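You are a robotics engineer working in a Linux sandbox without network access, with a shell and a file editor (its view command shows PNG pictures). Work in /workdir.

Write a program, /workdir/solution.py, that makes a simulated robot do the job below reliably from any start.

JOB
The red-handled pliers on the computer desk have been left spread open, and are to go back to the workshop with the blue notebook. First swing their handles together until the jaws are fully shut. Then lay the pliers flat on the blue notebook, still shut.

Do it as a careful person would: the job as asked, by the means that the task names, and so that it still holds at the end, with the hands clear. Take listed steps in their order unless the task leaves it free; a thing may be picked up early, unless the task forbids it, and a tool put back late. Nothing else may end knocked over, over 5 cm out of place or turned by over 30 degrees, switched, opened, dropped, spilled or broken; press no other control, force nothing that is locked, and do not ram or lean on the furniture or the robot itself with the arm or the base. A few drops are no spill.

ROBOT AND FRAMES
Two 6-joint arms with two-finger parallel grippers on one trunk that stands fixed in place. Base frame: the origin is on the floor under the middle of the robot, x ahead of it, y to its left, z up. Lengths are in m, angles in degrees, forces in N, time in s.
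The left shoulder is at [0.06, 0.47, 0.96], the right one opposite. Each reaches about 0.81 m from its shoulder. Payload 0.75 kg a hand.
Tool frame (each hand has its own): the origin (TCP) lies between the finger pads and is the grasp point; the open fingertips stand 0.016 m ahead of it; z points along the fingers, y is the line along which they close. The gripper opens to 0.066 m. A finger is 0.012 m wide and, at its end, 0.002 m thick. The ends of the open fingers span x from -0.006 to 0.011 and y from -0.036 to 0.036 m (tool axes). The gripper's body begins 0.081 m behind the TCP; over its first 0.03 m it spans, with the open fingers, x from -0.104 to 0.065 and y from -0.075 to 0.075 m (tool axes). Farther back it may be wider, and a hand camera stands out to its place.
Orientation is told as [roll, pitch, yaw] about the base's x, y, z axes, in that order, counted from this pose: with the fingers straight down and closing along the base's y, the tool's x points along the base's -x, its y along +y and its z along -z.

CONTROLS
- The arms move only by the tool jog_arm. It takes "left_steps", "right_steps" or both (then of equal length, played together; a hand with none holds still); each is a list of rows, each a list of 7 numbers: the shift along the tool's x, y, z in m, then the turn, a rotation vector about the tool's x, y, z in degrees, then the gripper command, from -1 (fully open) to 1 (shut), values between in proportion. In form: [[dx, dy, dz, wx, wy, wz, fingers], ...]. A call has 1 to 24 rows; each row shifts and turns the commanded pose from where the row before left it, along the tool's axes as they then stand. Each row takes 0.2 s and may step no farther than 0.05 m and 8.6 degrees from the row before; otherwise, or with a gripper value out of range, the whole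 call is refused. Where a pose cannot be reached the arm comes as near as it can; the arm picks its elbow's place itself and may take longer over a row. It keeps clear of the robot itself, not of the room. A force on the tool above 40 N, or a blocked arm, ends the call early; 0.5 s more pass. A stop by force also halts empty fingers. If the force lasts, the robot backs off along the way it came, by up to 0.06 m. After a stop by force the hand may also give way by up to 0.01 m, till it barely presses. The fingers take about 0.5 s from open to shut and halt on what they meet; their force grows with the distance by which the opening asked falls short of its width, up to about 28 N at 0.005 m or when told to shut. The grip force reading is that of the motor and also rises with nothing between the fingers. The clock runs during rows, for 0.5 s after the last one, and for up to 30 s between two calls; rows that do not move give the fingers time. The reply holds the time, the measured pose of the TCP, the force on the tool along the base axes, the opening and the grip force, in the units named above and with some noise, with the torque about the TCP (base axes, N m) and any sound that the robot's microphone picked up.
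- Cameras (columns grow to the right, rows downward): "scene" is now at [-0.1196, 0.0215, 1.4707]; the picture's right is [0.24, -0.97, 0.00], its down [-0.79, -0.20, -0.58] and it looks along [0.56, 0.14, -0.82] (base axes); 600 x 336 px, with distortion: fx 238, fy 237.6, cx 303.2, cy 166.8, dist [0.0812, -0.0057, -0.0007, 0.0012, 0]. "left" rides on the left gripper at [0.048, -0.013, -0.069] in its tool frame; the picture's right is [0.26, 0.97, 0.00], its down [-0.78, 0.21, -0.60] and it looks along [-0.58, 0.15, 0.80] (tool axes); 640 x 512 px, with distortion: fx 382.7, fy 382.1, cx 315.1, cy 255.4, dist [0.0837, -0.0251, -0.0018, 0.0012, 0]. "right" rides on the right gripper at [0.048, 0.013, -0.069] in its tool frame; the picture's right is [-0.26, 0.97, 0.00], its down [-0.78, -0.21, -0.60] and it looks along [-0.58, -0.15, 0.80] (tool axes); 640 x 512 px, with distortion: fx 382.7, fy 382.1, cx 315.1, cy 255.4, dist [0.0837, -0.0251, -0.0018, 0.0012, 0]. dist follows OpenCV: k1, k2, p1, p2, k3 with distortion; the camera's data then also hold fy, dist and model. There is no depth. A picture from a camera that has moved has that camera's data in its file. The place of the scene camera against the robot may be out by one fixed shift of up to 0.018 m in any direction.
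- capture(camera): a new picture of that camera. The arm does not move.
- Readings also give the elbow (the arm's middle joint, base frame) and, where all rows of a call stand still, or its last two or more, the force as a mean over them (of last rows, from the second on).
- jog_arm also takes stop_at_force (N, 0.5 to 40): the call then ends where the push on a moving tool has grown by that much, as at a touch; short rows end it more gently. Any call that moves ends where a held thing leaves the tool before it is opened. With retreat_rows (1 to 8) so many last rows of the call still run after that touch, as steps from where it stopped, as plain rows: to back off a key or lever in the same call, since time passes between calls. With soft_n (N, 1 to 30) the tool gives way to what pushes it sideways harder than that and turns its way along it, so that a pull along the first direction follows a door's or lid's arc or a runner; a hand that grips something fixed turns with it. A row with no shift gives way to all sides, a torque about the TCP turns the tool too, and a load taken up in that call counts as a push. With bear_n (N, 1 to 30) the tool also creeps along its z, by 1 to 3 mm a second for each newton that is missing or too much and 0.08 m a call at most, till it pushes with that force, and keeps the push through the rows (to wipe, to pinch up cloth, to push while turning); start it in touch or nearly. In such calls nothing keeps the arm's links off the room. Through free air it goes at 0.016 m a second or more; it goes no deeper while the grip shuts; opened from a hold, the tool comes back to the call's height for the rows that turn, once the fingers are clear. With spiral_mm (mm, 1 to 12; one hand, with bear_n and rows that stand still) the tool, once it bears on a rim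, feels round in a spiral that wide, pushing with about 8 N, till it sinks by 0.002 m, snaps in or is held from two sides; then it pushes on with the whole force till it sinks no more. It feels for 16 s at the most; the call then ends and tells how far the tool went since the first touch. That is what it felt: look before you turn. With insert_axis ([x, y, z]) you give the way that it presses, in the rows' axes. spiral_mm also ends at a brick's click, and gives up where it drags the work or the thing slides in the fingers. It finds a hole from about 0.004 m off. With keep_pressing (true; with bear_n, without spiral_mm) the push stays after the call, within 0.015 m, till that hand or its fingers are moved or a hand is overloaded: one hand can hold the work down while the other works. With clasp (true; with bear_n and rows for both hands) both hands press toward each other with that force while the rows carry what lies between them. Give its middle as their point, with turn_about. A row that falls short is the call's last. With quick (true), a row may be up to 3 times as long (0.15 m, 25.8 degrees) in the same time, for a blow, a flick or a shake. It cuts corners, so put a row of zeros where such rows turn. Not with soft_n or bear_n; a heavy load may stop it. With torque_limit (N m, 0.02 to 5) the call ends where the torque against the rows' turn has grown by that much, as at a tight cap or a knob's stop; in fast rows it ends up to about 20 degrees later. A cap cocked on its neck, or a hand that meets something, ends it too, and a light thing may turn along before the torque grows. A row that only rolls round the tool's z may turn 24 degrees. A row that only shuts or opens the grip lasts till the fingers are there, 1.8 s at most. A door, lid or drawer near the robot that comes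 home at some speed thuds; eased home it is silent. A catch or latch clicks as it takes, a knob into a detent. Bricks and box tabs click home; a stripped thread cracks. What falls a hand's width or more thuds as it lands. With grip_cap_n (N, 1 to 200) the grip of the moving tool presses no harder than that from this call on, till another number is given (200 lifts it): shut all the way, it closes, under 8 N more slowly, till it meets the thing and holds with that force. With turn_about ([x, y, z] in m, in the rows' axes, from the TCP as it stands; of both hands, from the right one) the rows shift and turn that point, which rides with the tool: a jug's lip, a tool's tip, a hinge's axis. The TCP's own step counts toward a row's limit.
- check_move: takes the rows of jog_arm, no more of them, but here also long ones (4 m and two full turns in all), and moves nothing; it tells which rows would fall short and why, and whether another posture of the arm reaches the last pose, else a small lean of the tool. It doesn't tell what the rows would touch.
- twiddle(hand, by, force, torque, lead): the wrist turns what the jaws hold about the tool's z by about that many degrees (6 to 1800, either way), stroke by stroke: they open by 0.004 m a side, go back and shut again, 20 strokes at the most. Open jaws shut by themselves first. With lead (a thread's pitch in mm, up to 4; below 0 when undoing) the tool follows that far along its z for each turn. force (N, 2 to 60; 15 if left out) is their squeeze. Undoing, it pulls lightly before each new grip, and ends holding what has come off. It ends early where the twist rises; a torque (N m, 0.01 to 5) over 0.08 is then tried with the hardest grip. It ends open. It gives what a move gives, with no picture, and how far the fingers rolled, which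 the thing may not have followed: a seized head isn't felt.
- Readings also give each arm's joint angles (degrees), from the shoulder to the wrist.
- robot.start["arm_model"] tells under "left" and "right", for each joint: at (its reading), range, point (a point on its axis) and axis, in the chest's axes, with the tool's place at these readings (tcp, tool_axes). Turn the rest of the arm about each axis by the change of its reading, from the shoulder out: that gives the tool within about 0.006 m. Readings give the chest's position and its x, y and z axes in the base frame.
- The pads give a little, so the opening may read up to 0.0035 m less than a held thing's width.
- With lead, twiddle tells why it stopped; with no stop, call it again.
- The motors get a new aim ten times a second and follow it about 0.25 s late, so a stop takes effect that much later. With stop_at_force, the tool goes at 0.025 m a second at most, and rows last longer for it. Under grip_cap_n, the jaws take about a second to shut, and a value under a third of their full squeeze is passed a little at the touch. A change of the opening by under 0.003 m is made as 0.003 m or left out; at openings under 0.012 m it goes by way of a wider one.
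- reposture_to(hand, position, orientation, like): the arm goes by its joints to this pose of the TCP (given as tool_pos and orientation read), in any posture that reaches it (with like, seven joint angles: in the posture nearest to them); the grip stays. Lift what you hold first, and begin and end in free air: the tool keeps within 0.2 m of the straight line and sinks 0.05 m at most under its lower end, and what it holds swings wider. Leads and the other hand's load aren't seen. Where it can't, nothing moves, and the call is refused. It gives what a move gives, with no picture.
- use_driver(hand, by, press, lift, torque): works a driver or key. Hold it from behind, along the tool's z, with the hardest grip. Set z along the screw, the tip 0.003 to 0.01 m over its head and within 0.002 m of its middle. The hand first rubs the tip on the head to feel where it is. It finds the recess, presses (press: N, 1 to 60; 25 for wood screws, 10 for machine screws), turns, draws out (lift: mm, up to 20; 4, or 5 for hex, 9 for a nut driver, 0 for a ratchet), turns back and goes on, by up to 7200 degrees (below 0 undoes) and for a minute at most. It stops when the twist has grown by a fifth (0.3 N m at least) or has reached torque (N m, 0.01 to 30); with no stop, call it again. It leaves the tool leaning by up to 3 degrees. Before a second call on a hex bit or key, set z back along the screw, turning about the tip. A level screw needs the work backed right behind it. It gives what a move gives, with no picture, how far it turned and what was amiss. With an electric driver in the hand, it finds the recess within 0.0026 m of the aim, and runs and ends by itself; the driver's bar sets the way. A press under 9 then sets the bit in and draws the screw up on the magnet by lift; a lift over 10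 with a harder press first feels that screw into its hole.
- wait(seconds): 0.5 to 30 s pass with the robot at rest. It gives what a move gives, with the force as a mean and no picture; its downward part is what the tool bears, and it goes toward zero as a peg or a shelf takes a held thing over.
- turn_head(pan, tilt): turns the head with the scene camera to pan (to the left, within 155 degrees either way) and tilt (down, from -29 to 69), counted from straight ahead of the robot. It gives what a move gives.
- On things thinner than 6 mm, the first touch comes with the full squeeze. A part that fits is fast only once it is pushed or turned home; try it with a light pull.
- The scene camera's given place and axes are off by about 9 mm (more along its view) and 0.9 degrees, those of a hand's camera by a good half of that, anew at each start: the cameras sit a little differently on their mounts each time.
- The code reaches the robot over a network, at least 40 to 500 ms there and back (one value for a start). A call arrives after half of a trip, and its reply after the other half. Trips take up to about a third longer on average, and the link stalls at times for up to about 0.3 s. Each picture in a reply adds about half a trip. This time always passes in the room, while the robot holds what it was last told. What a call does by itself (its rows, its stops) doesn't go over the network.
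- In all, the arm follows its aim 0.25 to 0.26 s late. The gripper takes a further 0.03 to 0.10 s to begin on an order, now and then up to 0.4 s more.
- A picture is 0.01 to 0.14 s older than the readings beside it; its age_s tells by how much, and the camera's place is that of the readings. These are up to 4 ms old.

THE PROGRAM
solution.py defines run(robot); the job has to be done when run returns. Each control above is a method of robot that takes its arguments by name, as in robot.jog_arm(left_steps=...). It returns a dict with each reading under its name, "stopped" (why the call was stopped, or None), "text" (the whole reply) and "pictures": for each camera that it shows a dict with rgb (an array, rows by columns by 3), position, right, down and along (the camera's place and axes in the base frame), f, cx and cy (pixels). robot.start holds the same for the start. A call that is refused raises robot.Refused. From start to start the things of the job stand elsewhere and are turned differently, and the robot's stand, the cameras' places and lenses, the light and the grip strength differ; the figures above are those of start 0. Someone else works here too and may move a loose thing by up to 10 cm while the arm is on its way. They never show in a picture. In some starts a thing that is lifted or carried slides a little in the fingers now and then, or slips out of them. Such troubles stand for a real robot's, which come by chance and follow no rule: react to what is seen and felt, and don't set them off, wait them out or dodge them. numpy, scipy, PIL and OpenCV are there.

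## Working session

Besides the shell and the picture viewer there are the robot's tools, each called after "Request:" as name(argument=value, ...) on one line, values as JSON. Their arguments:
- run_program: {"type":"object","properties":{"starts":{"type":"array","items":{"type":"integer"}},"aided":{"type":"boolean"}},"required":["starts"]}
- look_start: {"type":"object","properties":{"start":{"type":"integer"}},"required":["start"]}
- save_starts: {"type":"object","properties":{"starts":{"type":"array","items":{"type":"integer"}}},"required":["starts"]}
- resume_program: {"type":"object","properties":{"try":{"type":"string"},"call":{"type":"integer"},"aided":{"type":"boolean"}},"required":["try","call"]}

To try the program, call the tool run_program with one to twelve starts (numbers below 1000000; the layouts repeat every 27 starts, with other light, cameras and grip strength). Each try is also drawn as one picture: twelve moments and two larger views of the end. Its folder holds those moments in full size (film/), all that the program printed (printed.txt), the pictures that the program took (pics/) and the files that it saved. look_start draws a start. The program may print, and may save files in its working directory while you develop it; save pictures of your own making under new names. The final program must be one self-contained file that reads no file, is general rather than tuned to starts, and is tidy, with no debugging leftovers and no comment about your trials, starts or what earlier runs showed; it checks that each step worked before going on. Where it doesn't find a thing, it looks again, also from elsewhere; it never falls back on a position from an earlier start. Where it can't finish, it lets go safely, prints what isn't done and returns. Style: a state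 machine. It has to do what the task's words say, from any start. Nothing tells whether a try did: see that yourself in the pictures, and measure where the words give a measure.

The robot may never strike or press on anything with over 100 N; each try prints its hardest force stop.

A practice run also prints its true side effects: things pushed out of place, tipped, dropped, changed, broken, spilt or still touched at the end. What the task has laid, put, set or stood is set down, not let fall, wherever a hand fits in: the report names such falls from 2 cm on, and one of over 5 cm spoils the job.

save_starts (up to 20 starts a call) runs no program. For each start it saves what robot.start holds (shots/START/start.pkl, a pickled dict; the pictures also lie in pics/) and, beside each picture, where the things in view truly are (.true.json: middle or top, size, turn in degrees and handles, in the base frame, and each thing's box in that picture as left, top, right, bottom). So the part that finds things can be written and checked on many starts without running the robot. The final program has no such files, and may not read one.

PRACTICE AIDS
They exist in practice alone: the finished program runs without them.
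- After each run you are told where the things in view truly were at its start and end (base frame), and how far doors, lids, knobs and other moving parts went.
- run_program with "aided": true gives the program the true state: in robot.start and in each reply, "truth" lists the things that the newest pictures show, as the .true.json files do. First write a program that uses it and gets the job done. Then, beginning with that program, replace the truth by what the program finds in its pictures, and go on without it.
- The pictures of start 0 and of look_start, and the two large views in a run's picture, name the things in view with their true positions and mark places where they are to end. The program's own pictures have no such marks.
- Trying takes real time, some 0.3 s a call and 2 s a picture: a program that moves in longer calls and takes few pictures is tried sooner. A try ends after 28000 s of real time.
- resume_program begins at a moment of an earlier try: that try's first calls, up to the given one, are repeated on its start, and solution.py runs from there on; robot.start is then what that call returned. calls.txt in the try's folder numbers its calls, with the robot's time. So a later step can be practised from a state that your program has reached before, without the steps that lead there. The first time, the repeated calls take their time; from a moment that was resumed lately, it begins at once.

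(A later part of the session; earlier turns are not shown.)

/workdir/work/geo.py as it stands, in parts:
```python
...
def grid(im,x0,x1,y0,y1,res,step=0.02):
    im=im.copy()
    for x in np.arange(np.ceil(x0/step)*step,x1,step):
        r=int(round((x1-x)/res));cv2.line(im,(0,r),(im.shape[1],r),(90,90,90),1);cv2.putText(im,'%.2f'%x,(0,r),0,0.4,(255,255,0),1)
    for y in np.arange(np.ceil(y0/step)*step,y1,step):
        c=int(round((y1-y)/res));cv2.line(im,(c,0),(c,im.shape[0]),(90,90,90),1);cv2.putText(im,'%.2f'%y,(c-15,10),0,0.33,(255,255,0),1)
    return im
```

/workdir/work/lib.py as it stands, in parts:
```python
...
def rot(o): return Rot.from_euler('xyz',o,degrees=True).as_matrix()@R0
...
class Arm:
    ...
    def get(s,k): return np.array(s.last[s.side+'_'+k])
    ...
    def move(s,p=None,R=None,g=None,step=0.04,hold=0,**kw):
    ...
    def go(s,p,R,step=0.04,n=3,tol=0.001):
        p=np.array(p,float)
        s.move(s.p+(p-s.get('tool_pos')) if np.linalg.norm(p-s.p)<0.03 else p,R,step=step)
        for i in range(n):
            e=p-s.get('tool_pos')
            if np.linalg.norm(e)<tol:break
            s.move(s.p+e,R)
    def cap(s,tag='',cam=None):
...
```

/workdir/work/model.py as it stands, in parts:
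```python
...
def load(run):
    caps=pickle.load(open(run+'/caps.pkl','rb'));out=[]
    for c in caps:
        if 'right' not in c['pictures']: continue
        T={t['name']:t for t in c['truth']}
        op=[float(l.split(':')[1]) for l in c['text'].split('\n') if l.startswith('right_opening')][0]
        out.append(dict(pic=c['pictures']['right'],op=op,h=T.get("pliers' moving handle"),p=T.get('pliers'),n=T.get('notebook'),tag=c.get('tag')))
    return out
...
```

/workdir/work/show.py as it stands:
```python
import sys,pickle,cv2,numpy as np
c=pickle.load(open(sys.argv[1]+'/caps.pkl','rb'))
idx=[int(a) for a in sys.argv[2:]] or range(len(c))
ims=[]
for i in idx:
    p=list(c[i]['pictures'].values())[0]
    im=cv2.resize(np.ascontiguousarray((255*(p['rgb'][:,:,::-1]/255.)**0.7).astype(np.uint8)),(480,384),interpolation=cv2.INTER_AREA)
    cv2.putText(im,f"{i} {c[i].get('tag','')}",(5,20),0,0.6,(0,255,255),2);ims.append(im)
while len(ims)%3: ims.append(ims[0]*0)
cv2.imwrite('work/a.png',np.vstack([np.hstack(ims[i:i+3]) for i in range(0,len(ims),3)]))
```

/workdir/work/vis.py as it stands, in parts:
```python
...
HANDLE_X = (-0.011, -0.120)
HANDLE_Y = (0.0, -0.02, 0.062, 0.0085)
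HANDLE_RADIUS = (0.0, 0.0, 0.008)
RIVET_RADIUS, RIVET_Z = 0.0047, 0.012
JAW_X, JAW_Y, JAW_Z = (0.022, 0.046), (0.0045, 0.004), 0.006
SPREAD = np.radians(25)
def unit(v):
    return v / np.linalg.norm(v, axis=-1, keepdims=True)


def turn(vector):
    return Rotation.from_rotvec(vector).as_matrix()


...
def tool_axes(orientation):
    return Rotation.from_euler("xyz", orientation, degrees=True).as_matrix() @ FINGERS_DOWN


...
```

View /workdir/work/a.png

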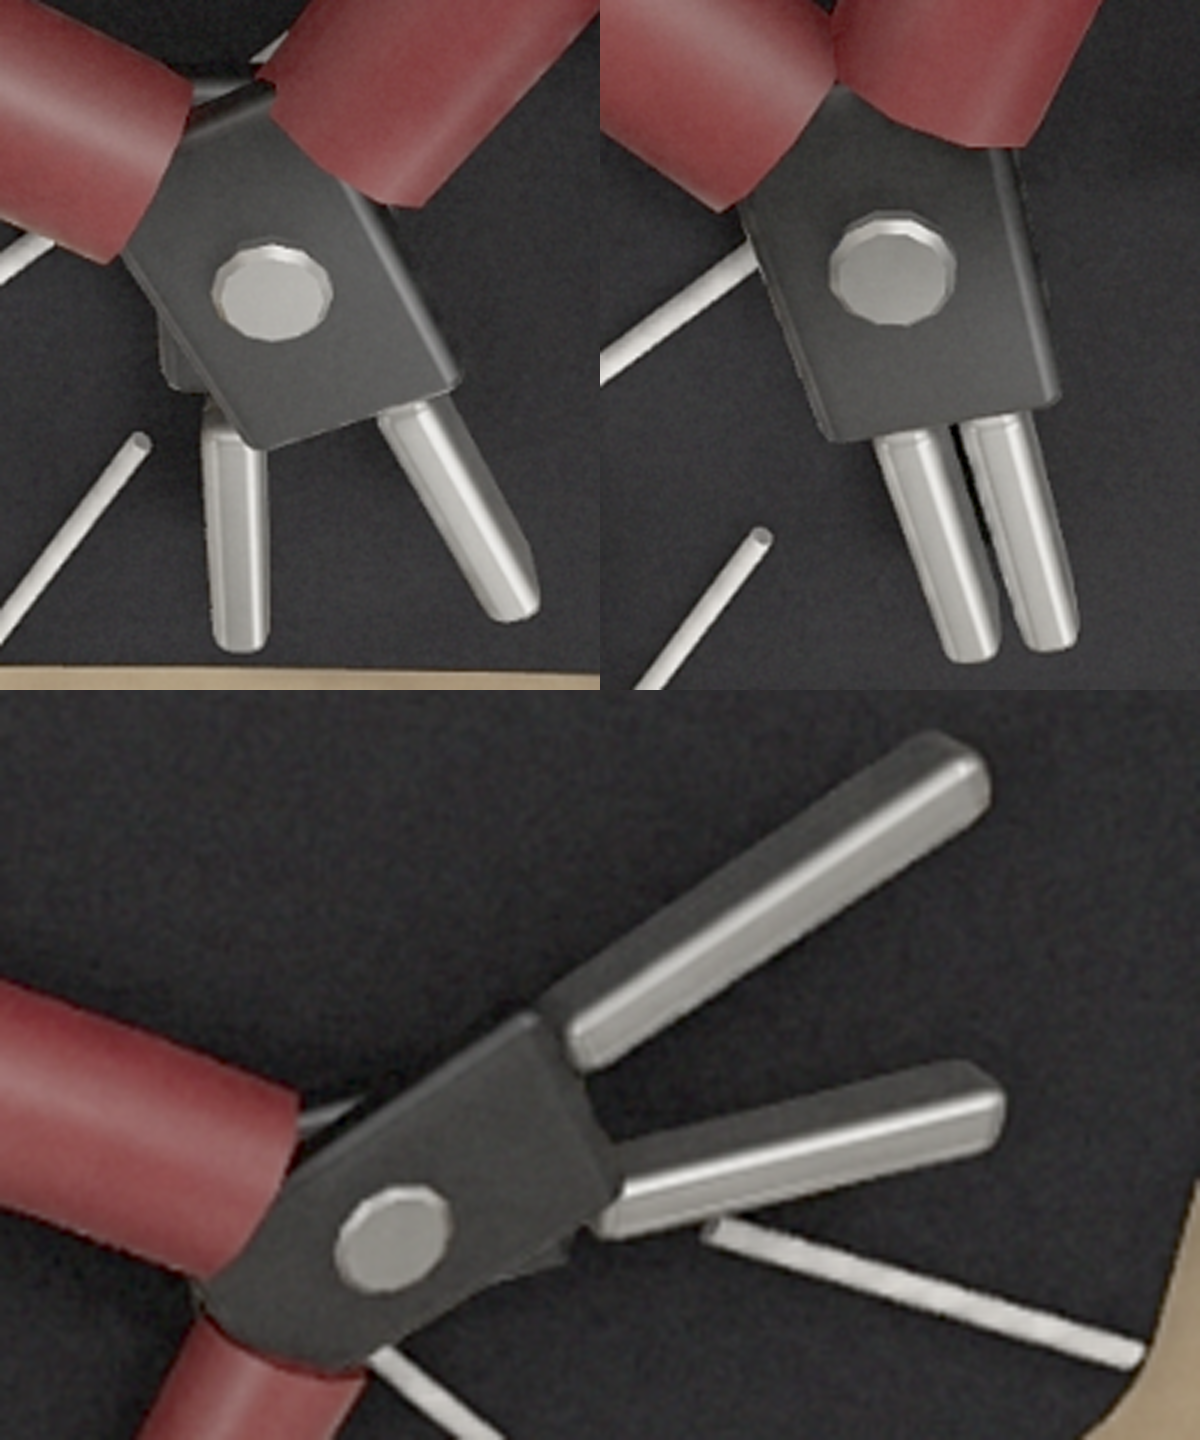

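```bash
cd /workdir; sed -i "s|op=\[float.*|op=c.get('read',{}).get('right_opening',0.066)|" work/model.py; time python3 work/model.py
```

```text
[-0.0043559  -0.00562572 -0.00341415] 1.0
0.56 [ 0.4002 -0.065   0.7619] 105.3 [ 0.006 -0.044  0.999]
0.98 [ 0.4012 -0.0692  0.7677] 102.2 [ 0.006 -0.033  0.999]
0.94 [ 0.4021 -0.0629  0.7687] 103.2 [0.032 0.007 0.999]
0.99 [ 0.4029 -0.0701  0.7679] 102.6 [0.032 0.014 0.999]
0.85 [ 0.405  -0.0714  0.7663] 102.2 [ 0.012 -0.002  1.   ]
0.86 [ 0.4058 -0.0749  0.7749] 98.6 [0.023 0.035 0.999]
0.56 [ 0.4052 -0.0714  0.7574] 102.8 [-0.05   0.     0.999]
0.52 [ 0.4067 -0.0767  0.7631] 100.6 [-0.031  0.128  0.991]
0.48 [ 0.4061 -0.0775  0.7613] 102.3 [0.008 0.156 0.988]
0.36 [ 0.4063 -0.0905  0.7615] 101.4 [-0.099  0.142  0.985]
0.5 [ 0.3993 -0.0981  0.7826] 102.8 [-0.073  0.082  0.994]
0.36 [ 0.4065 -0.089   0.7612] 102.9 [-0.075  0.036  0.997]
0.51 [ 0.4063 -0.0765  0.7606] 102.9 [0.027 0.153 0.988]
0.47 [ 0.4066 -0.08    0.7595] 100.8 [0.022 0.149 0.989]
0.38 [ 0.4074 -0.0927  0.7626] 99.5 [-0.087  0.171  0.982]
[0.00176, -0.03976, 0.08193, 0.00663, 0.00017, -0.00045, 0.0087, 0.00464, 0.00404, 0.00386, 0.00446, 0.0093] 0.30957669825342493
[0.00095, -0.04054, 0.08439, 0.0056, -0.00029, -9e-05, 0.00862, 0.00477, 0.00409, 0.00391, 0.003, 0.00753] 0.31244414553502475
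[-0.00028, -0.03901, 0.08449, 0.0053, -0.00039, 0.00012, 0.00851, 0.00474, 0.00408, 0.00393, 0.00202, 0.00668] 0.38120336307333413
[-0.00054, -0.03863, 0.08463, 0.00517, -0.00042, 0.00018, 0.00848, 0.00474, 0.00407, 0.00395, 0.00163, 0.00634] 0.43594778678029344
[ 0.411 -0.14   0.966] [ 0.4003 -0.0648  0.7653] 103.4 [ 0.07  -0.039  0.997] in tool [0.0122 0.0753 0.2009] spread 24.4 24.9
[ 0.382 -0.139  0.888] [ 0.4037 -0.0701  0.7658] 102.4 [ 0.063 -0.062  0.996] in tool [-0.0198  0.0685  0.1225] spread 25.2 24.9
[ 0.411 -0.139  0.916] [ 0.4033 -0.0648  0.7658] 103.3 [ 0.079 -0.04   0.996] in tool [-0.0663  0.075   0.1338] spread 24.5 24.9
[ 0.41 -0.16  0.87] [ 0.4035 -0.0699  0.7682] 102.9 [ 0.069 -0.071  0.995] in tool [-0.0928  0.0045  0.0994] spread 24.5 24.9
[ 0.43  -0.14   0.827] [ 0.4058 -0.0733  0.7691] 103.0 [ 0.076 -0.079  0.994] in tool [-0.0675  0.0244  0.0569] spread 24.9 24.9
[ 0.41  -0.142  0.867] [ 0.4049 -0.0701  0.7676] 102.4 [ 0.1   -0.023  0.995] in tool [-0.0506  0.0551  0.0969] spread 25.4 24.9
[ 0.403 -0.081  0.818] [ 0.4044 -0.0732  0.7656] 103.0 [ 0.085 -0.07   0.994] in tool [-0.0073 -0.0023  0.0521] spread 24.8 24.9
[ 0.404 -0.081  0.793] [ 0.4056 -0.0746  0.7659] 102.8 [ 0.072 -0.081  0.994] in tool [-0.0057 -0.0026  0.0268] spread 24.7 24.9
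[ 0.405 -0.081  0.775] [ 0.4061 -0.0755  0.7658] 102.7 [ 0.07  -0.073  0.995] in tool [-0.0046 -0.0023  0.0089] spread 24.6 24.9
[ 0.404 -0.081  0.774] [ 0.4053 -0.0868  0.7638] 103.0 [ 0.003 -0.062  0.998] in tool [0.0056 0.0001 0.0099] spread 0.3 0.1
[ 0.397 -0.089  0.795] [ 0.398  -0.0951  0.7852] 102.8 [ 0.037 -0.027  0.999] in tool [0.0056 0.0001 0.0098] spread 0.3 0.1
[ 0.404 -0.081  0.772] [ 0.4053 -0.0862  0.7639] 103.2 [ 0.053 -0.068  0.996] in tool [ 0.0053 -0.0003  0.0085] spread 0.4 0.1
[ 0.408 -0.082  0.775] [ 0.4065 -0.0754  0.766 ] 102.7 [ 0.072 -0.073  0.995] in tool [-0.007   0.      0.0092] spread 24.5 24.9
[ 0.406 -0.084  0.772] [ 0.4064 -0.0792  0.7656] 101.3 [ 0.072 -0.074  0.995] in tool [-0.0047 -0.001   0.0065] spread 14.8 15.1
[ 0.406 -0.084  0.772] [ 0.4066 -0.088   0.764 ] 101.1 [-0.009 -0.055  0.998] in tool [0.0038 0.0002 0.0084] spread 0.2 -0.0
real	0m33.982s
user	0m37.470s
sys	0m0.184s
```

```bash
cd /workdir; python3 - <<'EOF'
import re
s=open('work/vis.py').read()
s=s.replace("HANDLE_Y = (0.0, -0.02, 0.062, 0.0085)","HANDLE_Y = (-0.0005, -0.0386, 0.0846, 0.0052)").replace("HANDLE_RADIUS = (0.0, 0.0, 0.008)","HANDLE_RADIUS = (0.0, 0.0, 0.00845)")
s=s.replace("RIVET_RADIUS, RIVET_Z = 0.0047, 0.012","RIVET_RADIUS, RIVET_Z = 0.00474, 0.0062").replace("(0.0045, 0.004), 0.006","(0.00407, 0.00395), 0.0016")
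open('work/vis.py','w').write(s)
EOF
cat work/lib.py > solution.py; cat >> solution.py <<'EOF'
def tool(heading,tilt):
    return rot((0,0,heading-180))@Rot.from_euler('y',-tilt,degrees=True).as_matrix()
def watch(A,n=5):
    o=[]
    for t in (0.5,0.5,1,2,4)[:n]:
        A.last=A.r.wait(seconds=t);o.append(((A.get('tool_pos')-A.p)*1000).round(1).tolist())
    print('   watch',o,A.get('orientation'),A.get('contact_force'))
def run(robot):
    L=Arm(robot,'left');L.move((0.30,0.25,1.07))
    A=Arm(robot,'right')
    pv=np.array([0.4065,-0.0755,0])
    h=102.7;R=tool(h,15);print(R[:,2],R[:,0]);ax=np.array([np.cos(np.radians(h)),np.sin(np.radians(h)),0])
    g=pv-0.013*ax
    A.move(g+(0,0,0.96),rot((0,0,0)));A.cap('high')
    A.move(g+(0,0,0.90),tool(h,-15));watch(A);A.cap('-15')
    A.move(g+(0,0,0.86),tool(h,0));watch(A);A.cap('0')
    A.move(g+(0,0,0.88),tool(h,0));watch(A)
    A.move(g+(0,0,0.91),tool(h,0));watch(A)
    A.move(g+(0,0,0.84)+0.04*ax,R);watch(A);A.cap('15')
    A.move(g+(0,0,0.82),R);watch(A,2)
    A.move(g+(0,0,0.828),R);watch(A);A.cap('15')
    A.go(g+(0,0,0.795),R);A.cap('0.795')
EOF
```

```text
(no output)
```

Request:
run_program(starts=[0], aided=true)

```text
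start 0: the program ran to its end; ended at 90 s after 51 calls; force stops 0; side effects: none; picture: runs/006_start0/film.png
truly, at the start (base frame, m): pliers' moving handle middle [0.46, -0.116, 0.762], turned to 24.9 degrees (shut 0.0, open 25.0); pliers middle [0.385, -0.114, 0.764], turned 90.0 degrees; notebook middle [0.629, -0.165, 0.756], turned -98.0 degrees; keyboard enter key middle [0.374, 0.211, 0.774], slid to -0.0 (shut 0.0, open 0.003); loose data lead middle [0.458, 0.184, 0.778]; loose cable tie middle [0.438, -0.025, 0.754]; loose cable tie middle [0.428, -0.078, 0.754]; computer keyboard middle [0.363, 0.263, 0.765], turned -92.0 degrees; video plug middle [0.503, 0.187, 0.758], turned -30.0 degrees; mouse mat middle [0.359, -0.13, 0.751], turned 0.0 degrees; computer mouse middle [0.3, -0.21, 0.77], turned 0.0 degrees; monitor power button middle [0.701, -0.02, 0.809], slid to -0.0 (shut 0.0, open 0.003); keyboard F3 key middle [0.445, 0.402, 0.777], slid to -0.0 (shut 0.0, open 0.003); computer monitor middle [0.709, 0.215, 0.932], turned -90.0 degrees; keyboard F2 key middle [0.445, 0.422, 0.777], slid to -0.0 (shut 0.0, open 0.003)
truly, at the end (base frame, m): pliers' moving handle middle [0.46, -0.116, 0.762], turned to 24.9 degrees (shut 0.0, open 25.0); pliers middle [0.385, -0.114, 0.764], turned 90.0 degrees; notebook middle [0.629, -0.165, 0.756], turned -98.0 degrees; loose cable tie middle [0.428, -0.078, 0.754]; loose cable tie middle [0.438, -0.025, 0.754]; mouse mat middle [0.359, -0.13, 0.751], turned 0.0 degrees; loose cable tie middle [0.298, -0.071, 0.754]; computer mouse middle [0.3, -0.21, 0.77], turned 0.0 degrees; desk upper drawer middle [0.402, -0.055, 0.542], slid to 0.0 (shut 0.0, open 0.362); loose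 data lead middle [0.458, 0.184, 0.778]; video plug middle [0.503, 0.187, 0.758], turned -30.0 degrees; monitor power button middle [0.701, -0.02, 0.809], slid to -0.0 (shut 0.0, open 0.003); keyboard enter key middle [0.374, 0.211, 0.774], slid to -0.0 (shut 0.0, open 0.003); computer power button middle [0.404, 0.547, 1.085], slid to -0.0 (shut 0.0, open 0.003); computer keyboard middle [0.363, 0.263, 0.765], turned -92.0 degrees; keyboard F3 key middle [0.445, 0.402, 0.777], slid to -0.0 (shut 0.0, open 0.003)
truly, parts that move: pliers' moving handle turns from 0 (shut) to 25 (open) degrees: 24.9 at the start, 24.9 to 24.9 on the way, 24.9 at the end; keyboard enter key slides from 0 (shut) to 3 (open) mm: -0 at the start, -0 to -0 on the way, -0 at the end; monitor power button slides from 0 (shut) to 3 (open) mm: -0 at the start, -0 to -0 on the way, -0 at the end; keyboard F3 key slides from 0 (shut) to 3 (open) mm: -0 at the start, -0 to -0 on the way, -0 at the end; keyboard F2 key slides from 0 (shut) to 3 (open) mm: -0 at the start, -0 to -0 on the way, -0 at the end; keyboard F1 key slides from 0 (shut) to 3 (open) mm: -0 at the start, -0 to -0 on the way, -0 at the end; keyboard escape key slides from 0 (shut) to 3 (open) mm: -0 at the start, -0 to -0 on the way, -0 at the end; desk upper drawer slides from 0 (shut) to 362 (open) mm: 0 at the start, 0 to 0 on the way, 0 at the end
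5 angle 24.9 pivot [0.41, -0.078, 0.764] axis [0.02, -0.03, 1.0] yaw 90.0 foot [0.748, 0.779]
r cmd [ 0.4094 -0.0882  0.86  ] got [ 0.4107 -0.0905  0.863 ] [  0.4   0.1 -77.6] F [-12.9 -15.    0.1] None op 0.066 0.1
   watch [[2.0, -2.5, 2.6], [2.0, -2.3, 2.7], [2.1, -2.1, 2.7], [2.1, -2.0, 2.6], [2.2, -1.7, 2.3]] [  0.4  -0.2 -77.5] [-6.7 -7.6  0.7]
CAP 2 0 angle 24.9 pivot [0.41, -0.078, 0.764] axis [0.02, -0.03, 1.0] yaw 90.0 foot [0.748, 0.779]
r cmd [ 0.4094 -0.0882  0.88  ] got [ 0.4096 -0.0923  0.8682] [ -0.8  -1.  -77.5] F [-5.9 -7.3 -5.3] None op 0.066 0.0
   watch [[0.1, -4.1, -10.9], [0.2, -3.9, -10.5], [0.3, -3.2, -10.0], [0.6, -3.0, -9.2], [0.6, -2.5, -8.4]] [ -0.5  -0.8 -77.4] [-0.4 -0.2 -3.2]
r cmd [ 0.4094 -0.0882  0.91  ] got [ 0.4092 -0.0921  0.8882] [ -1.7  -1.7 -77.5] F [ 1.8  0.6 -8.3] None op 0.066 0.0
   watch [[-0.3, -3.4, -20.4], [-0.2, -3.3, -19.9], [-0.2, -2.9, -19.2], [0.2, -2.6, -17.7], [0.3, -2.2, -16.0]] [ -1.2  -1.4 -77.4] [ 5.8  4.4 -4.9]
r cmd [ 0.4006 -0.0492  0.84  ] got [ 0.4026 -0.0519  0.8418] [  0.2 -15.1 -77.3] F [-15.7 -23.   -0.1] None op 0.066 0.1
   watch [[2.4, -1.8, 1.6], [2.4, -1.6, 1.7], [2.4, -1.4, 1.6], [2.4, -1.2, 1.8], [2.4, -1.0, 1.4]] [  0.4 -15.5 -77.3] [ -8.4 -11.1   0.8]
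CAP 3 15 angle 24.9 pivot [0.41, -0.078, 0.764] axis [0.02, -0.03, 1.0] yaw 90.0 foot [0.748, 0.779]
r cmd [ 0.4094 -0.0882  0.82  ] got [ 0.4072 -0.0923  0.8021] [ -1.3 -16.9 -77.1] F [15.5 21.6 -5.8] None op 0.066 0.0
   watch [[-2.5, -5.0, -18.1], [-2.5, -5.1, -17.9]] [ -1.3 -16.8 -77. ] [14.8 20.3 -5.7]
r cmd [ 0.4094 -0.0882  0.828 ] got [ 0.4063 -0.0941  0.8058] [ -1.5 -17.  -76.9] F [ 2.   1.9 -8.4] None op 0.066 0.0
   watch [[-3.0, -6.0, -21.4], [-2.8, -5.6, -20.7], [-2.6, -5.5, -19.9], [-2.1, -5.2, -18.7], [-1.6, -4.4, -16.9]] [ -1.1 -16.8 -77.1] [ 3.7  6.1 -6.3]
CAP 4 15 angle 24.9 pivot [0.41, -0.078, 0.764] axis [0.02, -0.03, 1.0] yaw 90.0 foot [0.748, 0.779]
r cmd [ 0.4094 -0.0882  0.795 ] got [ 0.4123 -0.088   0.8015] [  0.7 -15.2 -77.3] F [1.9 2.8 5.2] None op 0.066 0.1
r cmd [ 0.4064 -0.0884  0.7885] got [ 0.4115 -0.0887  0.7943] [  0.8 -15.2 -77.6] F [2.2 3.1 4.8] None op 0.066 0.1
r cmd [ 0.4043 -0.0878  0.7892] got [ 0.4093 -0.089   0.7925] [  0.6 -15.3 -77.6] F [2.5 3.7 3.6] None op 0.066 0.1
r cmd [ 0.4043 -0.087   0.7917] got [ 0.4083 -0.0884  0.792 ] [  0.6 -15.4 -77.5] F [-3.4 -5.6  2. ] None op 0.066 0.0
CAP 5 0.795 angle 24.9 pivot [0.41, -0.078, 0.764] axis [0.02, -0.03, 1.0] yaw 90.0 foot [0.748, 0.779]
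```

```bash
cd /workdir; R=$(ls -d runs/* | tail -1); head -c 2600 $R/printed.txt; python3 work/show.py $R
```

```text
l cmd [0.3  0.25 1.07] got [0.3035 0.2466 1.0668] [ 0.4  0.6 -0.1] F [ 9.2 -9.8  3.3] None op 0.066 0.0
[ 0.05690038 -0.25248692 -0.96592583] [-0.21235513  0.94229401 -0.25881905]
r cmd [ 0.4094 -0.0882  0.96  ] got [ 0.4097 -0.0907  0.9616] [-0.3  0.   0.1] F [-14.6 -17.3  -5.3] None op 0.066 0.2
CAP 0 high angle 24.9 pivot [0.41, -0.078, 0.764] axis [0.02, -0.03, 1.0] yaw 90.0 foot [0.748, 0.779]
r cmd [ 0.4094 -0.0882  0.9   ] got [ 0.4093 -0.0892  0.8833] [ -1.4  13.4 -76.9] F [16.6 16.4 -2.8] None op 0.066 0.1
   watch [[-0.1, -0.8, -16.7], [-0.2, -0.9, -16.6], [-0.2, -1.0, -16.3], [-0.2, -1.4, -15.9], [-0.2, -1.3, -15.0]] [ -1.2  13.7 -77.4] [ 9.7  8.7 -3.1]
CAP 1 -15 angle 24.9 pivot [0.41, -0.078, 0.764] axis [0.02, -0.03, 1.0] yaw 90.0 foot [0.748, 0.779]
r cmd [ 0.4094 -0.0882  0.86  ] got [ 0.4107 -0.0905  0.863 ] [  0.4   0.1 -77.6] F [-12.9 -15.    0.1] None op 0.066 0.1
   watch [[2.0, -2.5, 2.6], [2.0, -2.3, 2.7], [2.1, -2.1, 2.7], [2.1, -2.0, 2.6], [2.2, -1.7, 2.3]] [  0.4  -0.2 -77.5] [-6.7 -7.6  0.7]
CAP 2 0 angle 24.9 pivot [0.41, -0.078, 0.764] axis [0.02, -0.03, 1.0] yaw 90.0 foot [0.748, 0.779]
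r cmd [ 0.4094 -0.0882  0.88  ] got [ 0.4096 -0.0923  0.8682] [ -0.8  -1.  -77.5] F [-5.9 -7.3 -5.3] None op 0.066 0.0
   watch [[0.1, -4.1, -10.9], [0.2, -3.9, -10.5], [0.3, -3.2, -10.0], [0.6, -3.0, -9.2], [0.6, -2.5, -8.4]] [ -0.5  -0.8 -77.4] [-0.4 -0.2 -3.2]
r cmd [ 0.4094 -0.0882  0.91  ] got [ 0.4092 -0.0921  0.8882] [ -1.7  -1.7 -77.5] F [ 1.8  0.6 -8.3] None op 0.066 0.0
   watch [[-0.3, -3.4, -20.4], [-0.2, -3.3, -19.9], [-0.2, -2.9, -19.2], [0.2, -2.6, -17.7], [0.3, -2.2, -16.0]] [ -1.2  -1.4 -77.4] [ 5.8  4.4 -4.9]
r cmd [ 0.4006 -0.0492  0.84  ] got [ 0.4026 -0.0519  0.8418] [  0.2 -15.1 -77.3] F [-15.7 -23.   -0.1] None op 0.066 0.1
   watch [[2.4, -1.8, 1.6], [2.4, -1.6, 1.7], [2.4, -1.4, 1.6], [2.4, -1.2, 1.8], [2.4, -1.0, 1.4]] [  0.4 -15.5 -77.3] [ -8.4 -11.1   0.8]
CAP 3 15 angle 24.9 pivot [0.41, -0.078, 0.764] axis [0.02, -0.03, 1.0] yaw 90.0 foot [0.748, 0.779]
r cmd [ 0.4094 -0.0882  0.82  ] got [ 0.4072 -0.0923  0.8021] [ -1.3 -16.9 -77.1] F [15.5 21.6 -5.8] None op 0.066 0.0
   watch [[-2.5, -5.0, -18.1], [-2.5, -5.1, -17.9]] [ -1.3 -16.8 -77. ] [14.8 20.3 -5.7]
r cmd [ 0.4094 -0.0882  0.828 ] got [ 0.4063 -0.0941  0.8058] [ -1.5 -17.  -76.9] F [ 2.   1.9 -8.4] None op 0.066 0.0
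   watch [[-3.0, -6.0, -21.4], [-2.8, -5.6, -20.7], [-2.6, -5.5, -19.9], [-2.1, -5.2, -18.7], [-1.6, -4.4, -16.9]] [ -1.1 -16.8 -77.1] [ 3.7  6.1 -6.3]
CAP 4 15 angle 24.9 pivot [0.41, -0.078, 0.764] axis [0.02, -0.03, 1.0] yaw 90.0 foot [0.74
```

View /workdir/work/a.png

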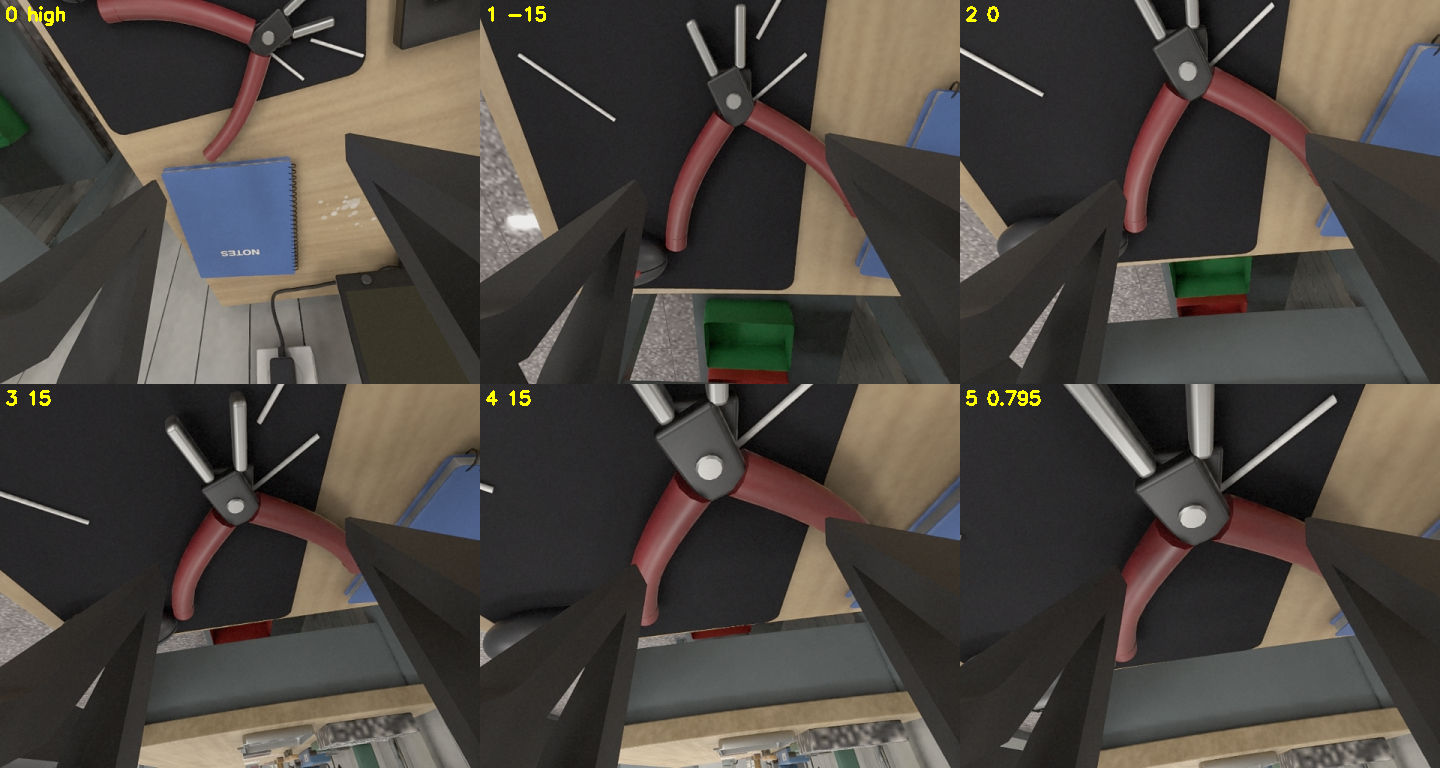

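```bash
cd /workdir; cat work/lib.py > solution.py; cat >> solution.py <<'EOF'
def tool(heading,tilt):
    return rot((0,0,heading-180))@Rot.from_euler('y',-tilt,degrees=True).as_matrix()
def run(robot):
    import io,contextlib
    rng=np.random.default_rng(1)
    out=[]
    with contextlib.redirect_stdout(io.StringIO()):
        L=Arm(robot,'left');L.move((0.30,0.25,1.07))
        A=Arm(robot,'right')
        def rec(kind):
            out.append((kind,A.last['time'],A.p.copy(),A.R.copy(),A.get('tool_pos'),A.get('orientation'),A.get('joint angles'),A.get('contact_force')))
        for c,h in (((0.38,-0.12,0.88),102),((0.57,-0.19,0.87),215)):
            for i in range(14):
                A.move(np.array(c)+rng.uniform(-1,1,3)*(0.03,0.03,0.03),tool(h+rng.uniform(-10,10),15+rng.uniform(-4,4))@Rot.from_euler('x',rng.uniform(-4,4),degrees=True).as_matrix(),step=0.02);rec('m')
                if i%3==0:
                    A.last=robot.wait(seconds=0.5);rec('w')
                    A.last=robot.wait(seconds=3);rec('w')
    pickle.dump((robot.start['arm_model'],robot.start['chest position'],out),open('moves.pkl','wb'))
EOF
```

```text
(no output)
```

Request:
run_program(starts=[0,5,12])

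```text
start 0: the program ran to its end; ended at 91 s after 49 calls; force stops 0; side effects: none; picture: runs/007_start0/film.png
truly, at the start (base frame, m): pliers' moving handle middle [0.46, -0.116, 0.762], turned to 24.9 degrees (shut 0.0, open 25.0); pliers middle [0.385, -0.114, 0.764], turned 90.0 degrees; notebook middle [0.629, -0.165, 0.756], turned -98.0 degrees; keyboard enter key middle [0.374, 0.211, 0.774], slid to -0.0 (shut 0.0, open 0.003); loose data lead middle [0.458, 0.184, 0.778]; loose cable tie middle [0.438, -0.025, 0.754]; loose cable tie middle [0.428, -0.078, 0.754]; computer keyboard middle [0.363, 0.263, 0.765], turned -92.0 degrees; video plug middle [0.503, 0.187, 0.758], turned -30.0 degrees; mouse mat middle [0.359, -0.13, 0.751], turned 0.0 degrees; computer mouse middle [0.3, -0.21, 0.77], turned 0.0 degrees; monitor power button middle [0.701, -0.02, 0.809], slid to -0.0 (shut 0.0, open 0.003); keyboard F3 key middle [0.445, 0.402, 0.777], slid to -0.0 (shut 0.0, open 0.003); computer monitor middle [0.709, 0.215, 0.932], turned -90.0 degrees; keyboard F2 key middle [0.445, 0.422, 0.777], slid to -0.0 (shut 0.0, open 0.003)
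truly, at the end (base frame, m): pliers' moving handle middle [0.46, -0.116, 0.762], turned to 24.9 degrees (shut 0.0, open 25.0); pliers middle [0.385, -0.114, 0.764], turned 90.0 degrees; notebook middle [0.629, -0.165, 0.756], turned -98.0 degrees; monitor power button middle [0.701, -0.02, 0.809], slid to -0.0 (shut 0.0, open 0.003); loose cable tie middle [0.428, -0.078, 0.754]; computer monitor plug middle [0.825, -0.15, 0.87], turned -90.0 degrees; loose cable tie middle [0.438, -0.025, 0.754]; mouse mat middle [0.359, -0.13, 0.751], turned 0.0 degrees; computer monitor cord middle [0.782, -0.053, 0.778]; computer mouse middle [0.3, -0.21, 0.77], turned 0.0 degrees; computer power button middle [0.404, 0.547, 1.085], slid to -0.0 (shut 0.0, open 0.003); keyboard enter key middle [0.374, 0.211, 0.774], slid to -0.0 (shut 0.0, open 0.003); computer keyboard middle [0.363, 0.263, 0.765], turned -92.0 degrees; loose data lead middle [0.458, 0.184, 0.778]; keyboard F3 key middle [0.445, 0.402, 0.777], slid to -0.0 (shut 0.0, open 0.003); keyboard F2 key middle [0.445, 0.422, 0.777], slid to -0.0 (shut 0.0, open 0.003)
truly, parts that move: pliers' moving handle turns from 0 (shut) to 25 (open) degrees: 24.9 at the start, 24.9 to 24.9 on the way, 24.9 at the end; keyboard enter key slides from 0 (shut) to 3 (open) mm: -0 at the start, -0 to -0 on the way, -0 at the end; monitor power button slides from 0 (shut) to 3 (open) mm: -0 at the start, -0 to -0 on the way, -0 at the end; keyboard F3 key slides from 0 (shut) to 3 (open) mm: -0 at the start, -0 to -0 on the way, -0 at the end; keyboard F2 key slides from 0 (shut) to 3 (open) mm: -0 at the start, -0 to -0 on the way, -0 at the end; keyboard F1 key slides from 0 (shut) to 3 (open) mm: -0 at the start, -0 to -0 on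 the way, -0 at the end; keyboard escape key slides from 0 (shut) to 3 (open) mm: -0 at the start, -0 to -0 on the way, -0 at the end; desk upper drawer slides from 0 (shut) to 362 (open) mm: 0 at the start, 0 to 0 on the way, 0 at the end

start 5: the program ran to its end; ended at 85 s after 49 calls; force stops 0; side effects: none; picture: runs/007_start5/film.png
truly, at the start (base frame, m): pliers' moving handle middle [0.46, -0.116, 0.762], turned to 24.9 degrees (shut 0.0, open 25.0); pliers middle [0.385, -0.114, 0.764], turned 90.0 degrees; notebook middle [0.603, -0.125, 0.756], turned 0.0 degrees; computer mouse middle [0.3, -0.21, 0.77], turned 0.0 degrees; loose cable tie middle [0.298, -0.071, 0.754]; keyboard enter key middle [0.374, 0.211, 0.774], slid to -0.0 (shut 0.0, open 0.003); loose cable tie middle [0.438, -0.025, 0.754]; loose data lead middle [0.458, 0.184, 0.778]; mouse mat middle [0.359, -0.13, 0.751], turned 0.0 degrees; computer keyboard middle [0.363, 0.263, 0.765], turned -92.0 degrees; video plug middle [0.503, 0.187, 0.758], turned -30.0 degrees; computer monitor plug middle [0.825, -0.15, 0.87], turned -90.0 degrees
truly, at the end (base frame, m): pliers' moving handle middle [0.46, -0.116, 0.762], turned to 24.9 degrees (shut 0.0, open 25.0); pliers middle [0.385, -0.114, 0.764], turned 90.0 degrees; notebook middle [0.603, -0.125, 0.756], turned 0.0 degrees; monitor power button middle [0.701, -0.02, 0.809], slid to -0.0 (shut 0.0, open 0.003); computer monitor plug middle [0.825, -0.15, 0.87], turned -90.0 degrees; loose cable tie middle [0.438, -0.025, 0.754]; mouse mat middle [0.359, -0.13, 0.751], turned 0.0 degrees; computer monitor cord middle [0.782, -0.053, 0.778]; computer mouse middle [0.3, -0.21, 0.77], turned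 0.0 degrees; keyboard enter key middle [0.374, 0.211, 0.774], slid to -0.0 (shut 0.0, open 0.003); computer keyboard middle [0.363, 0.263, 0.765], turned -92.0 degrees; loose cable tie middle [0.298, -0.071, 0.754]; loose data lead middle [0.458, 0.184, 0.778]; keyboard F3 key middle [0.445, 0.402, 0.777], slid to -0.0 (shut 0.0, open 0.003); keyboard F2 key middle [0.445, 0.422, 0.777], slid to -0.0 (shut 0.0, open 0.003); video plug middle [0.503, 0.187, 0.758], turned -30.0 degrees
truly, parts that move: pliers' moving handle turns from 0 (shut) to 25 (open) degrees: 24.9 at the start, 24.9 to 24.9 on the way, 24.9 at the end; keyboard enter key slides from 0 (shut) to 3 (open) mm: -0 at the start, -0 to -0 on the way, -0 at the end; keyboard F3 key slides from 0 (shut) to 3 (open) mm: -0 at the start, -0 to -0 on the way, -0 at the end; keyboard F2 key slides from 0 (shut) to 3 (open) mm: -0 at the start, -0 to -0 on the way, -0 at the end; keyboard F1 key slides from 0 (shut) to 3 (open) mm: -0 at the start, -0 to -0 on the way, -0 at the end; keyboard escape key slides from 0 (shut) to 3 (open) mm: -0 at the start, -0 to -0 on the way, -0 at the end; desk upper drawer slides from 0 (shut) to 362 (open) mm: 0 at the start, 0 to 0 on the way, 0 at the end; monitor power button slides from 0 (shut) to 3 (open) mm: -0 at the start, -0 to -0 on the way, -0 at the end

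start 12: the program ran to its end; ended at 84 s after 49 calls; force stops 0; side effects: none; picture: runs/007_start12/film.png
truly, at the start (base frame, m): pliers' moving handle middle [0.41, -0.166, 0.762], turned to 24.9 degrees (shut 0.0, open 25.0); pliers middle [0.335, -0.164, 0.764], turned 90.0 degrees; notebook middle [0.553, -0.175, 0.756], turned 0.0 degrees; loose data lead middle [0.408, 0.134, 0.778]; keyboard enter key middle [0.324, 0.161, 0.774], slid to -0.0 (shut 0.0, open 0.003); loose cable tie middle [0.388, -0.075, 0.754]; video plug middle [0.453, 0.137, 0.758], turned -30.0 degrees; loose cable tie middle [0.378, -0.128, 0.754]; computer keyboard middle [0.313, 0.213, 0.765], turned -92.0 degrees; mouse mat middle [0.309, -0.18, 0.751], turned 0.0 degrees; computer mouse middle [0.25, -0.26, 0.77], turned 0.0 degrees; monitor power button middle [0.651, -0.07, 0.809], slid to -0.0 (shut 0.0, open 0.003); computer monitor middle [0.659, 0.165, 0.932], turned -90.0 degrees; keyboard F3 key middle [0.395, 0.352, 0.777], slid to -0.0 (shut 0.0, open 0.003); keyboard F2 key middle [0.395, 0.372, 0.777], slid to -0.0 (shut 0.0, open 0.003); keyboard F1 key middle [0.396, 0.393, 0.777], slid to -0.0 (shut 0.0, open 0.003)
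truly, at the end (base frame, m): pliers' moving handle middle [0.41, -0.166, 0.762], turned to 24.9 degrees (shut 0.0, open 25.0); pliers middle [0.335, -0.164, 0.764], turned 90.0 degrees; notebook middle [0.553, -0.175, 0.756], turned 0.0 degrees; monitor power button middle [0.651, -0.07, 0.809], slid to -0.0 (shut 0.0, open 0.003); computer monitor plug middle [0.775, -0.2, 0.87], turned -90.0 degrees; computer monitor cord middle [0.732, -0.103, 0.778]; loose cable tie middle [0.378, -0.128, 0.754]; loose cable tie middle [0.388, -0.075, 0.754]; mouse mat middle [0.309, -0.18, 0.751], turned 0.0 degrees; keyboard enter key middle [0.324, 0.161, 0.774], slid to -0.0 (shut 0.0, open 0.003); computer keyboard middle [0.313, 0.213, 0.765], turned -92.0 degrees; keyboard F3 key middle [0.395, 0.352, 0.777], slid to -0.0 (shut 0.0, open 0.003); loose data lead middle [0.408, 0.134, 0.778]; keyboard F2 key middle [0.395, 0.372, 0.777], slid to -0.0 (shut 0.0, open 0.003); keyboard F1 key middle [0.396, 0.393, 0.777], slid to -0.0 (shut 0.0, open 0.003); computer mouse middle [0.25, -0.26, 0.77], turned 0.0 degrees
truly, parts that move: pliers' moving handle turns from 0 (shut) to 25 (open) degrees: 24.9 at the start, 24.9 to 24.9 on the way, 24.9 at the end; keyboard enter key slides from 0 (shut) to 3 (open) mm: -0 at the start, -0 to -0 on the way, -0 at the end; monitor power button slides from 0 (shut) to 3 (open) mm: -0 at the start, -0 to -0 on the way, -0 at the end; keyboard F3 key slides from 0 (shut) to 3 (open) mm: -0 at the start, -0 to -0 on the way, -0 at the end; keyboard F2 key slides from 0 (shut) to 3 (open) mm: -0 at the start, -0 to -0 on the way, -0 at the end; keyboard F1 key slides from 0 (shut) to 3 (open) mm: -0 at the start, -0 to -0 on the way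, -0 at the end; keyboard escape key slides from 0 (shut) to 3 (open) mm: -0 at the start, -0 to -0 on the way, -0 at the end
```

```bash
cd /workdir; cat > work/kin.py <<'EOF'
from vis import *
class Kinematics:
    """Joint angles (radians, the six that move) and tool poses of one arm."""

    def __init__(self, model, chest):
        self.moving = [i for i, axis in enumerate(model["axis"]) if np.any(axis)]
        self.home = np.radians(model["at"])[self.moving]
        self.limits = np.radians(model["range"])[self.moving]
        self.joint_axes = unit(np.array(model["axis"])[self.moving])
        self.joint_points = np.array(model["point"])[self.moving] + chest
        self.tcp = np.array(model["tcp"]) + chest
        self.tool = Rotation.from_matrix(np.transpose(model["tool_axes"])).as_matrix()
        self.shoulder, elbow, _, wrist = self.joint_points[1:5]
        self.stretch = np.linalg.norm(elbow - self.shoulder) + np.linalg.norm(wrist - elbow)
        self.hand_length = np.linalg.norm(self.tcp - wrist)

    def pose(self, angles):
        """Place and axes of the tool, and its Jacobian."""
        spin, shift, axes, points = np.eye(3), np.zeros(3), [], []
        steps = turn(self.joint_axes * (angles - self.home)[:, None])
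        for axis, point, step in zip(self.joint_axes, self.joint_points, steps):
            axes.append(spin @ axis)
            points.append(spin @ point + shift)
            spin = spin @ step
            shift = points[-1] - spin @ point
        place = spin @ self.tcp + shift
        return place, spin @ self.tool, np.hstack([np.cross(axes, place - np.array(points)), axes]).T

    def angles(self, place, axes, near):
        angles = near.copy()
        for _ in range(30):
            at, facing, jacobian = self.pose(angles)
            error = np.r_[place - at, Rotation.from_matrix(axes @ facing.T).as_rotvec()]
            if np.abs(error).max() < 2e-5:
                break
            step = np.linalg.solve(jacobian.T @ jacobian + 1e-5 * np.eye(6), jacobian.T @ error)
            angles = np.clip(angles + step / max(1, np.abs(step).max() / 0.3), *self.limits.T)
        return angles
EOF
cat > work/t2.py <<'EOF'
import sys,pickle;sys.path.insert(0,'work')
from kin import *
import matplotlib;matplotlib.use('Agg');import matplotlib.pyplot as plt
fig,ax=plt.subplots(2,3,figsize=(14,8))
for s,col in zip((0,5,12),'rgb'):
    m,chest,out=pickle.load(open(f'runs/007_start{s}/moves.pkl','rb'))
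    K=Kinematics(m['right'],np.array(chest));print(K.stretch,K.hand_length)
    prev=None;D=[];E=[]
    for kind,t,p,R,pr,o,j,F in out:
        qj=np.radians(j)[K.moving];qr=K.angles(pr,tool_axes(o),qj);qc=K.angles(p,R,qj);E.append(np.degrees(qr-qj))
        if prev is not None:
            if kind=='m': D.append((np.degrees(qr-prev),np.degrees(qc-qr),p[0]>0.5))
        prev=qr
    print('ik-vs-read',np.abs(E).max(0).round(2))
    for k in range(6):
        for d,l,far in D: ax.flat[k].plot(np.clip(d[k],-6,6),l[k],col+('x' if far else '.'))
        ax.flat[k].grid(True);ax.flat[k].set_title(str(k))
plt.tight_layout();plt.savefig('work/a.png',dpi=80)
EOF
python3 work/t2.py
```

```text
Traceback (most recent call last):
  File "/workdir/work/t2.py", line 3, in <module>
    import matplotlib;matplotlib.use('Agg');import matplotlib.pyplot as plt
    ^^^^^^^^^^^^^^^^^
ModuleNotFoundError: No module named 'matplotlib'
```

```bash
cd /workdir; cat > work/t2.py <<'EOF'
import sys,pickle;sys.path.insert(0,'work')
from kin import *
np.set_printoptions(linewidth=200,suppress=True,precision=2)
for s,col in zip((0,5,12),'rgb'):
    m,chest,out=pickle.load(open(f'runs/007_start{s}/moves.pkl','rb'))
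    K=Kinematics(m['right'],np.array(chest));print('start',s,K.stretch,K.hand_length)
    prev=None;D=[];E=[];W=[]
    for kind,t,p,R,pr,o,j,F in out:
        qj=np.radians(j)[K.moving];qr=K.angles(pr,tool_axes(o),qj);qc=K.angles(p,R,qj);E.append(np.degrees(qr-qj))
        if prev is not None:
            if kind=='m': D.append((np.degrees(qr-prev),np.degrees(qc-qr),p[0]>0.5))
            else: W.append((t-tp,np.degrees(qr-prev),np.degrees(qc-qr)))
        prev=qr;tp=t
    print('ik-vs-read',np.abs(E).max(0).round(2))
    d=np.array([x[0] for x in D]);l=np.array([x[1] for x in D]);far=np.array([x[2] for x in D])
    for f in(0,1):
        for sg in(1,-1):
            sel=[(far==f)&(sg*d[:,k]>0.7) for k in range(6)]
            print(' far',f,'dir %2d'%sg,np.array([np.median(l[sel[k],k]) for k in range(6)]),'sd',np.array([np.std(l[sel[k],k]) for k in range(6)]))
    if s==0:
        for w in W[:8]: print('   wait %.1f'%w[0],'moved',w[1],'lag',w[2])
EOF
python3 work/t2.py
```

```text
start 0 0.6058370244358681 0.19970746105241033
ik-vs-read [0.09 0.16 0.21 0.09 0.16 0.1 ]
 far 0 dir  1 [0.13 0.28 0.73 0.76 0.29 0.08] sd [0.03 0.26 0.21 0.12 0.34 0.08]
 far 0 dir -1 [-0.15 -2.28 -0.37  0.42 -0.34 -0.68] sd [0.06 0.13 0.34 0.14 0.18 0.08]
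 far 1 dir  1 [ 0.17  0.32  0.72  0.61 -0.18  0.15] sd [0.06 0.13 0.21 0.14 0.16 0.11]
 far 1 dir -1 [-0.09 -2.34 -0.15  0.12 -0.54 -0.63] sd [0.07 0.12 0.2  0.11 0.24 0.17]
   wait 1.2 moved [ 0.06  0.18 -0.33  0.03  0.18  0.12] lag [ 0.21  0.34 -0.4   0.57  0.3  -0.  ]
   wait 3.7 moved [ 0.04  0.05 -0.08 -0.05 -0.04  0.04] lag [ 0.18  0.29 -0.32  0.63  0.33 -0.04]
   wait 1.2 moved [ 0.01 -0.07  0.05  0.01  0.16  0.01] lag [-0.17 -2.07  0.42  0.71  0.28  0.  ]
   wait 3.7 moved [-0.04 -0.07  0.03  0.06  0.11 -0.05] lag [-0.13 -2.    0.39  0.65  0.18  0.05]
   wait 1.2 moved [ 0.04  0.13 -0.23  0.17  0.08  0.39] lag [ 0.06  0.3  -0.27  0.69  0.17 -0.25]
   wait 3.7 moved [ 0.02  0.1  -0.19  0.01  0.1  -0.  ] lag [ 0.04  0.2  -0.08  0.69  0.07 -0.25]
   wait 1.2 moved [-0.04 -0.21  0.28 -0.01 -0.08 -0.02] lag [ 0.   -1.95  0.25  0.26 -0.03 -0.42]
   wait 3.7 moved [ 0.   -0.13  0.13 -0.06 -0.07  0.01] lag [-0.   -1.82  0.12  0.32  0.04 -0.44]
start 5 0.605845908643013 0.1997141457183241
ik-vs-read [0.08 0.12 0.24 0.1  0.16 0.1 ]
 far 0 dir  1 [0.21 0.39 0.46 0.64 0.18 0.1 ] sd [0.12 0.23 0.32 0.13 0.3  0.27]
 far 0 dir -1 [-0.26 -1.93 -0.3   0.34 -0.56 -0.38] sd [0.08 0.17 0.38 0.07 0.24 0.2 ]
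 far 1 dir  1 [ 0.19  0.14  1.22  0.46 -0.3   0.29] sd [0.1  0.28 0.49 0.12 0.26 0.16]
 far 1 dir -1 [-0.1  -2.38 -0.23  0.05 -0.79 -0.39] sd [0.12 0.28 0.45 0.14 0.44 0.21]
start 12 0.6058433923831004 0.19980693181168663
ik-vs-read [0.08 0.11 0.24 0.09 0.17 0.13]
 far 0 dir  1 [0.08 0.58 0.74 0.55 0.28 0.25] sd [0.08 0.19 0.21 0.12 0.25 0.15]
 far 0 dir -1 [-0.26 -1.98 -0.51  0.15 -0.51 -0.4 ] sd [0.05 0.05 0.34 0.12 0.17 0.09]
 far 1 dir  1 [0.11 0.45 0.95 0.29 0.33 0.27] sd [0.07 0.25 0.3  0.13 0.22 0.15]
 far 1 dir -1 [-0.14 -2.21 -0.89 -0.18 -0.59 -0.49] sd [0.06 0.17 0.39 0.07 0.2  0.21]
```

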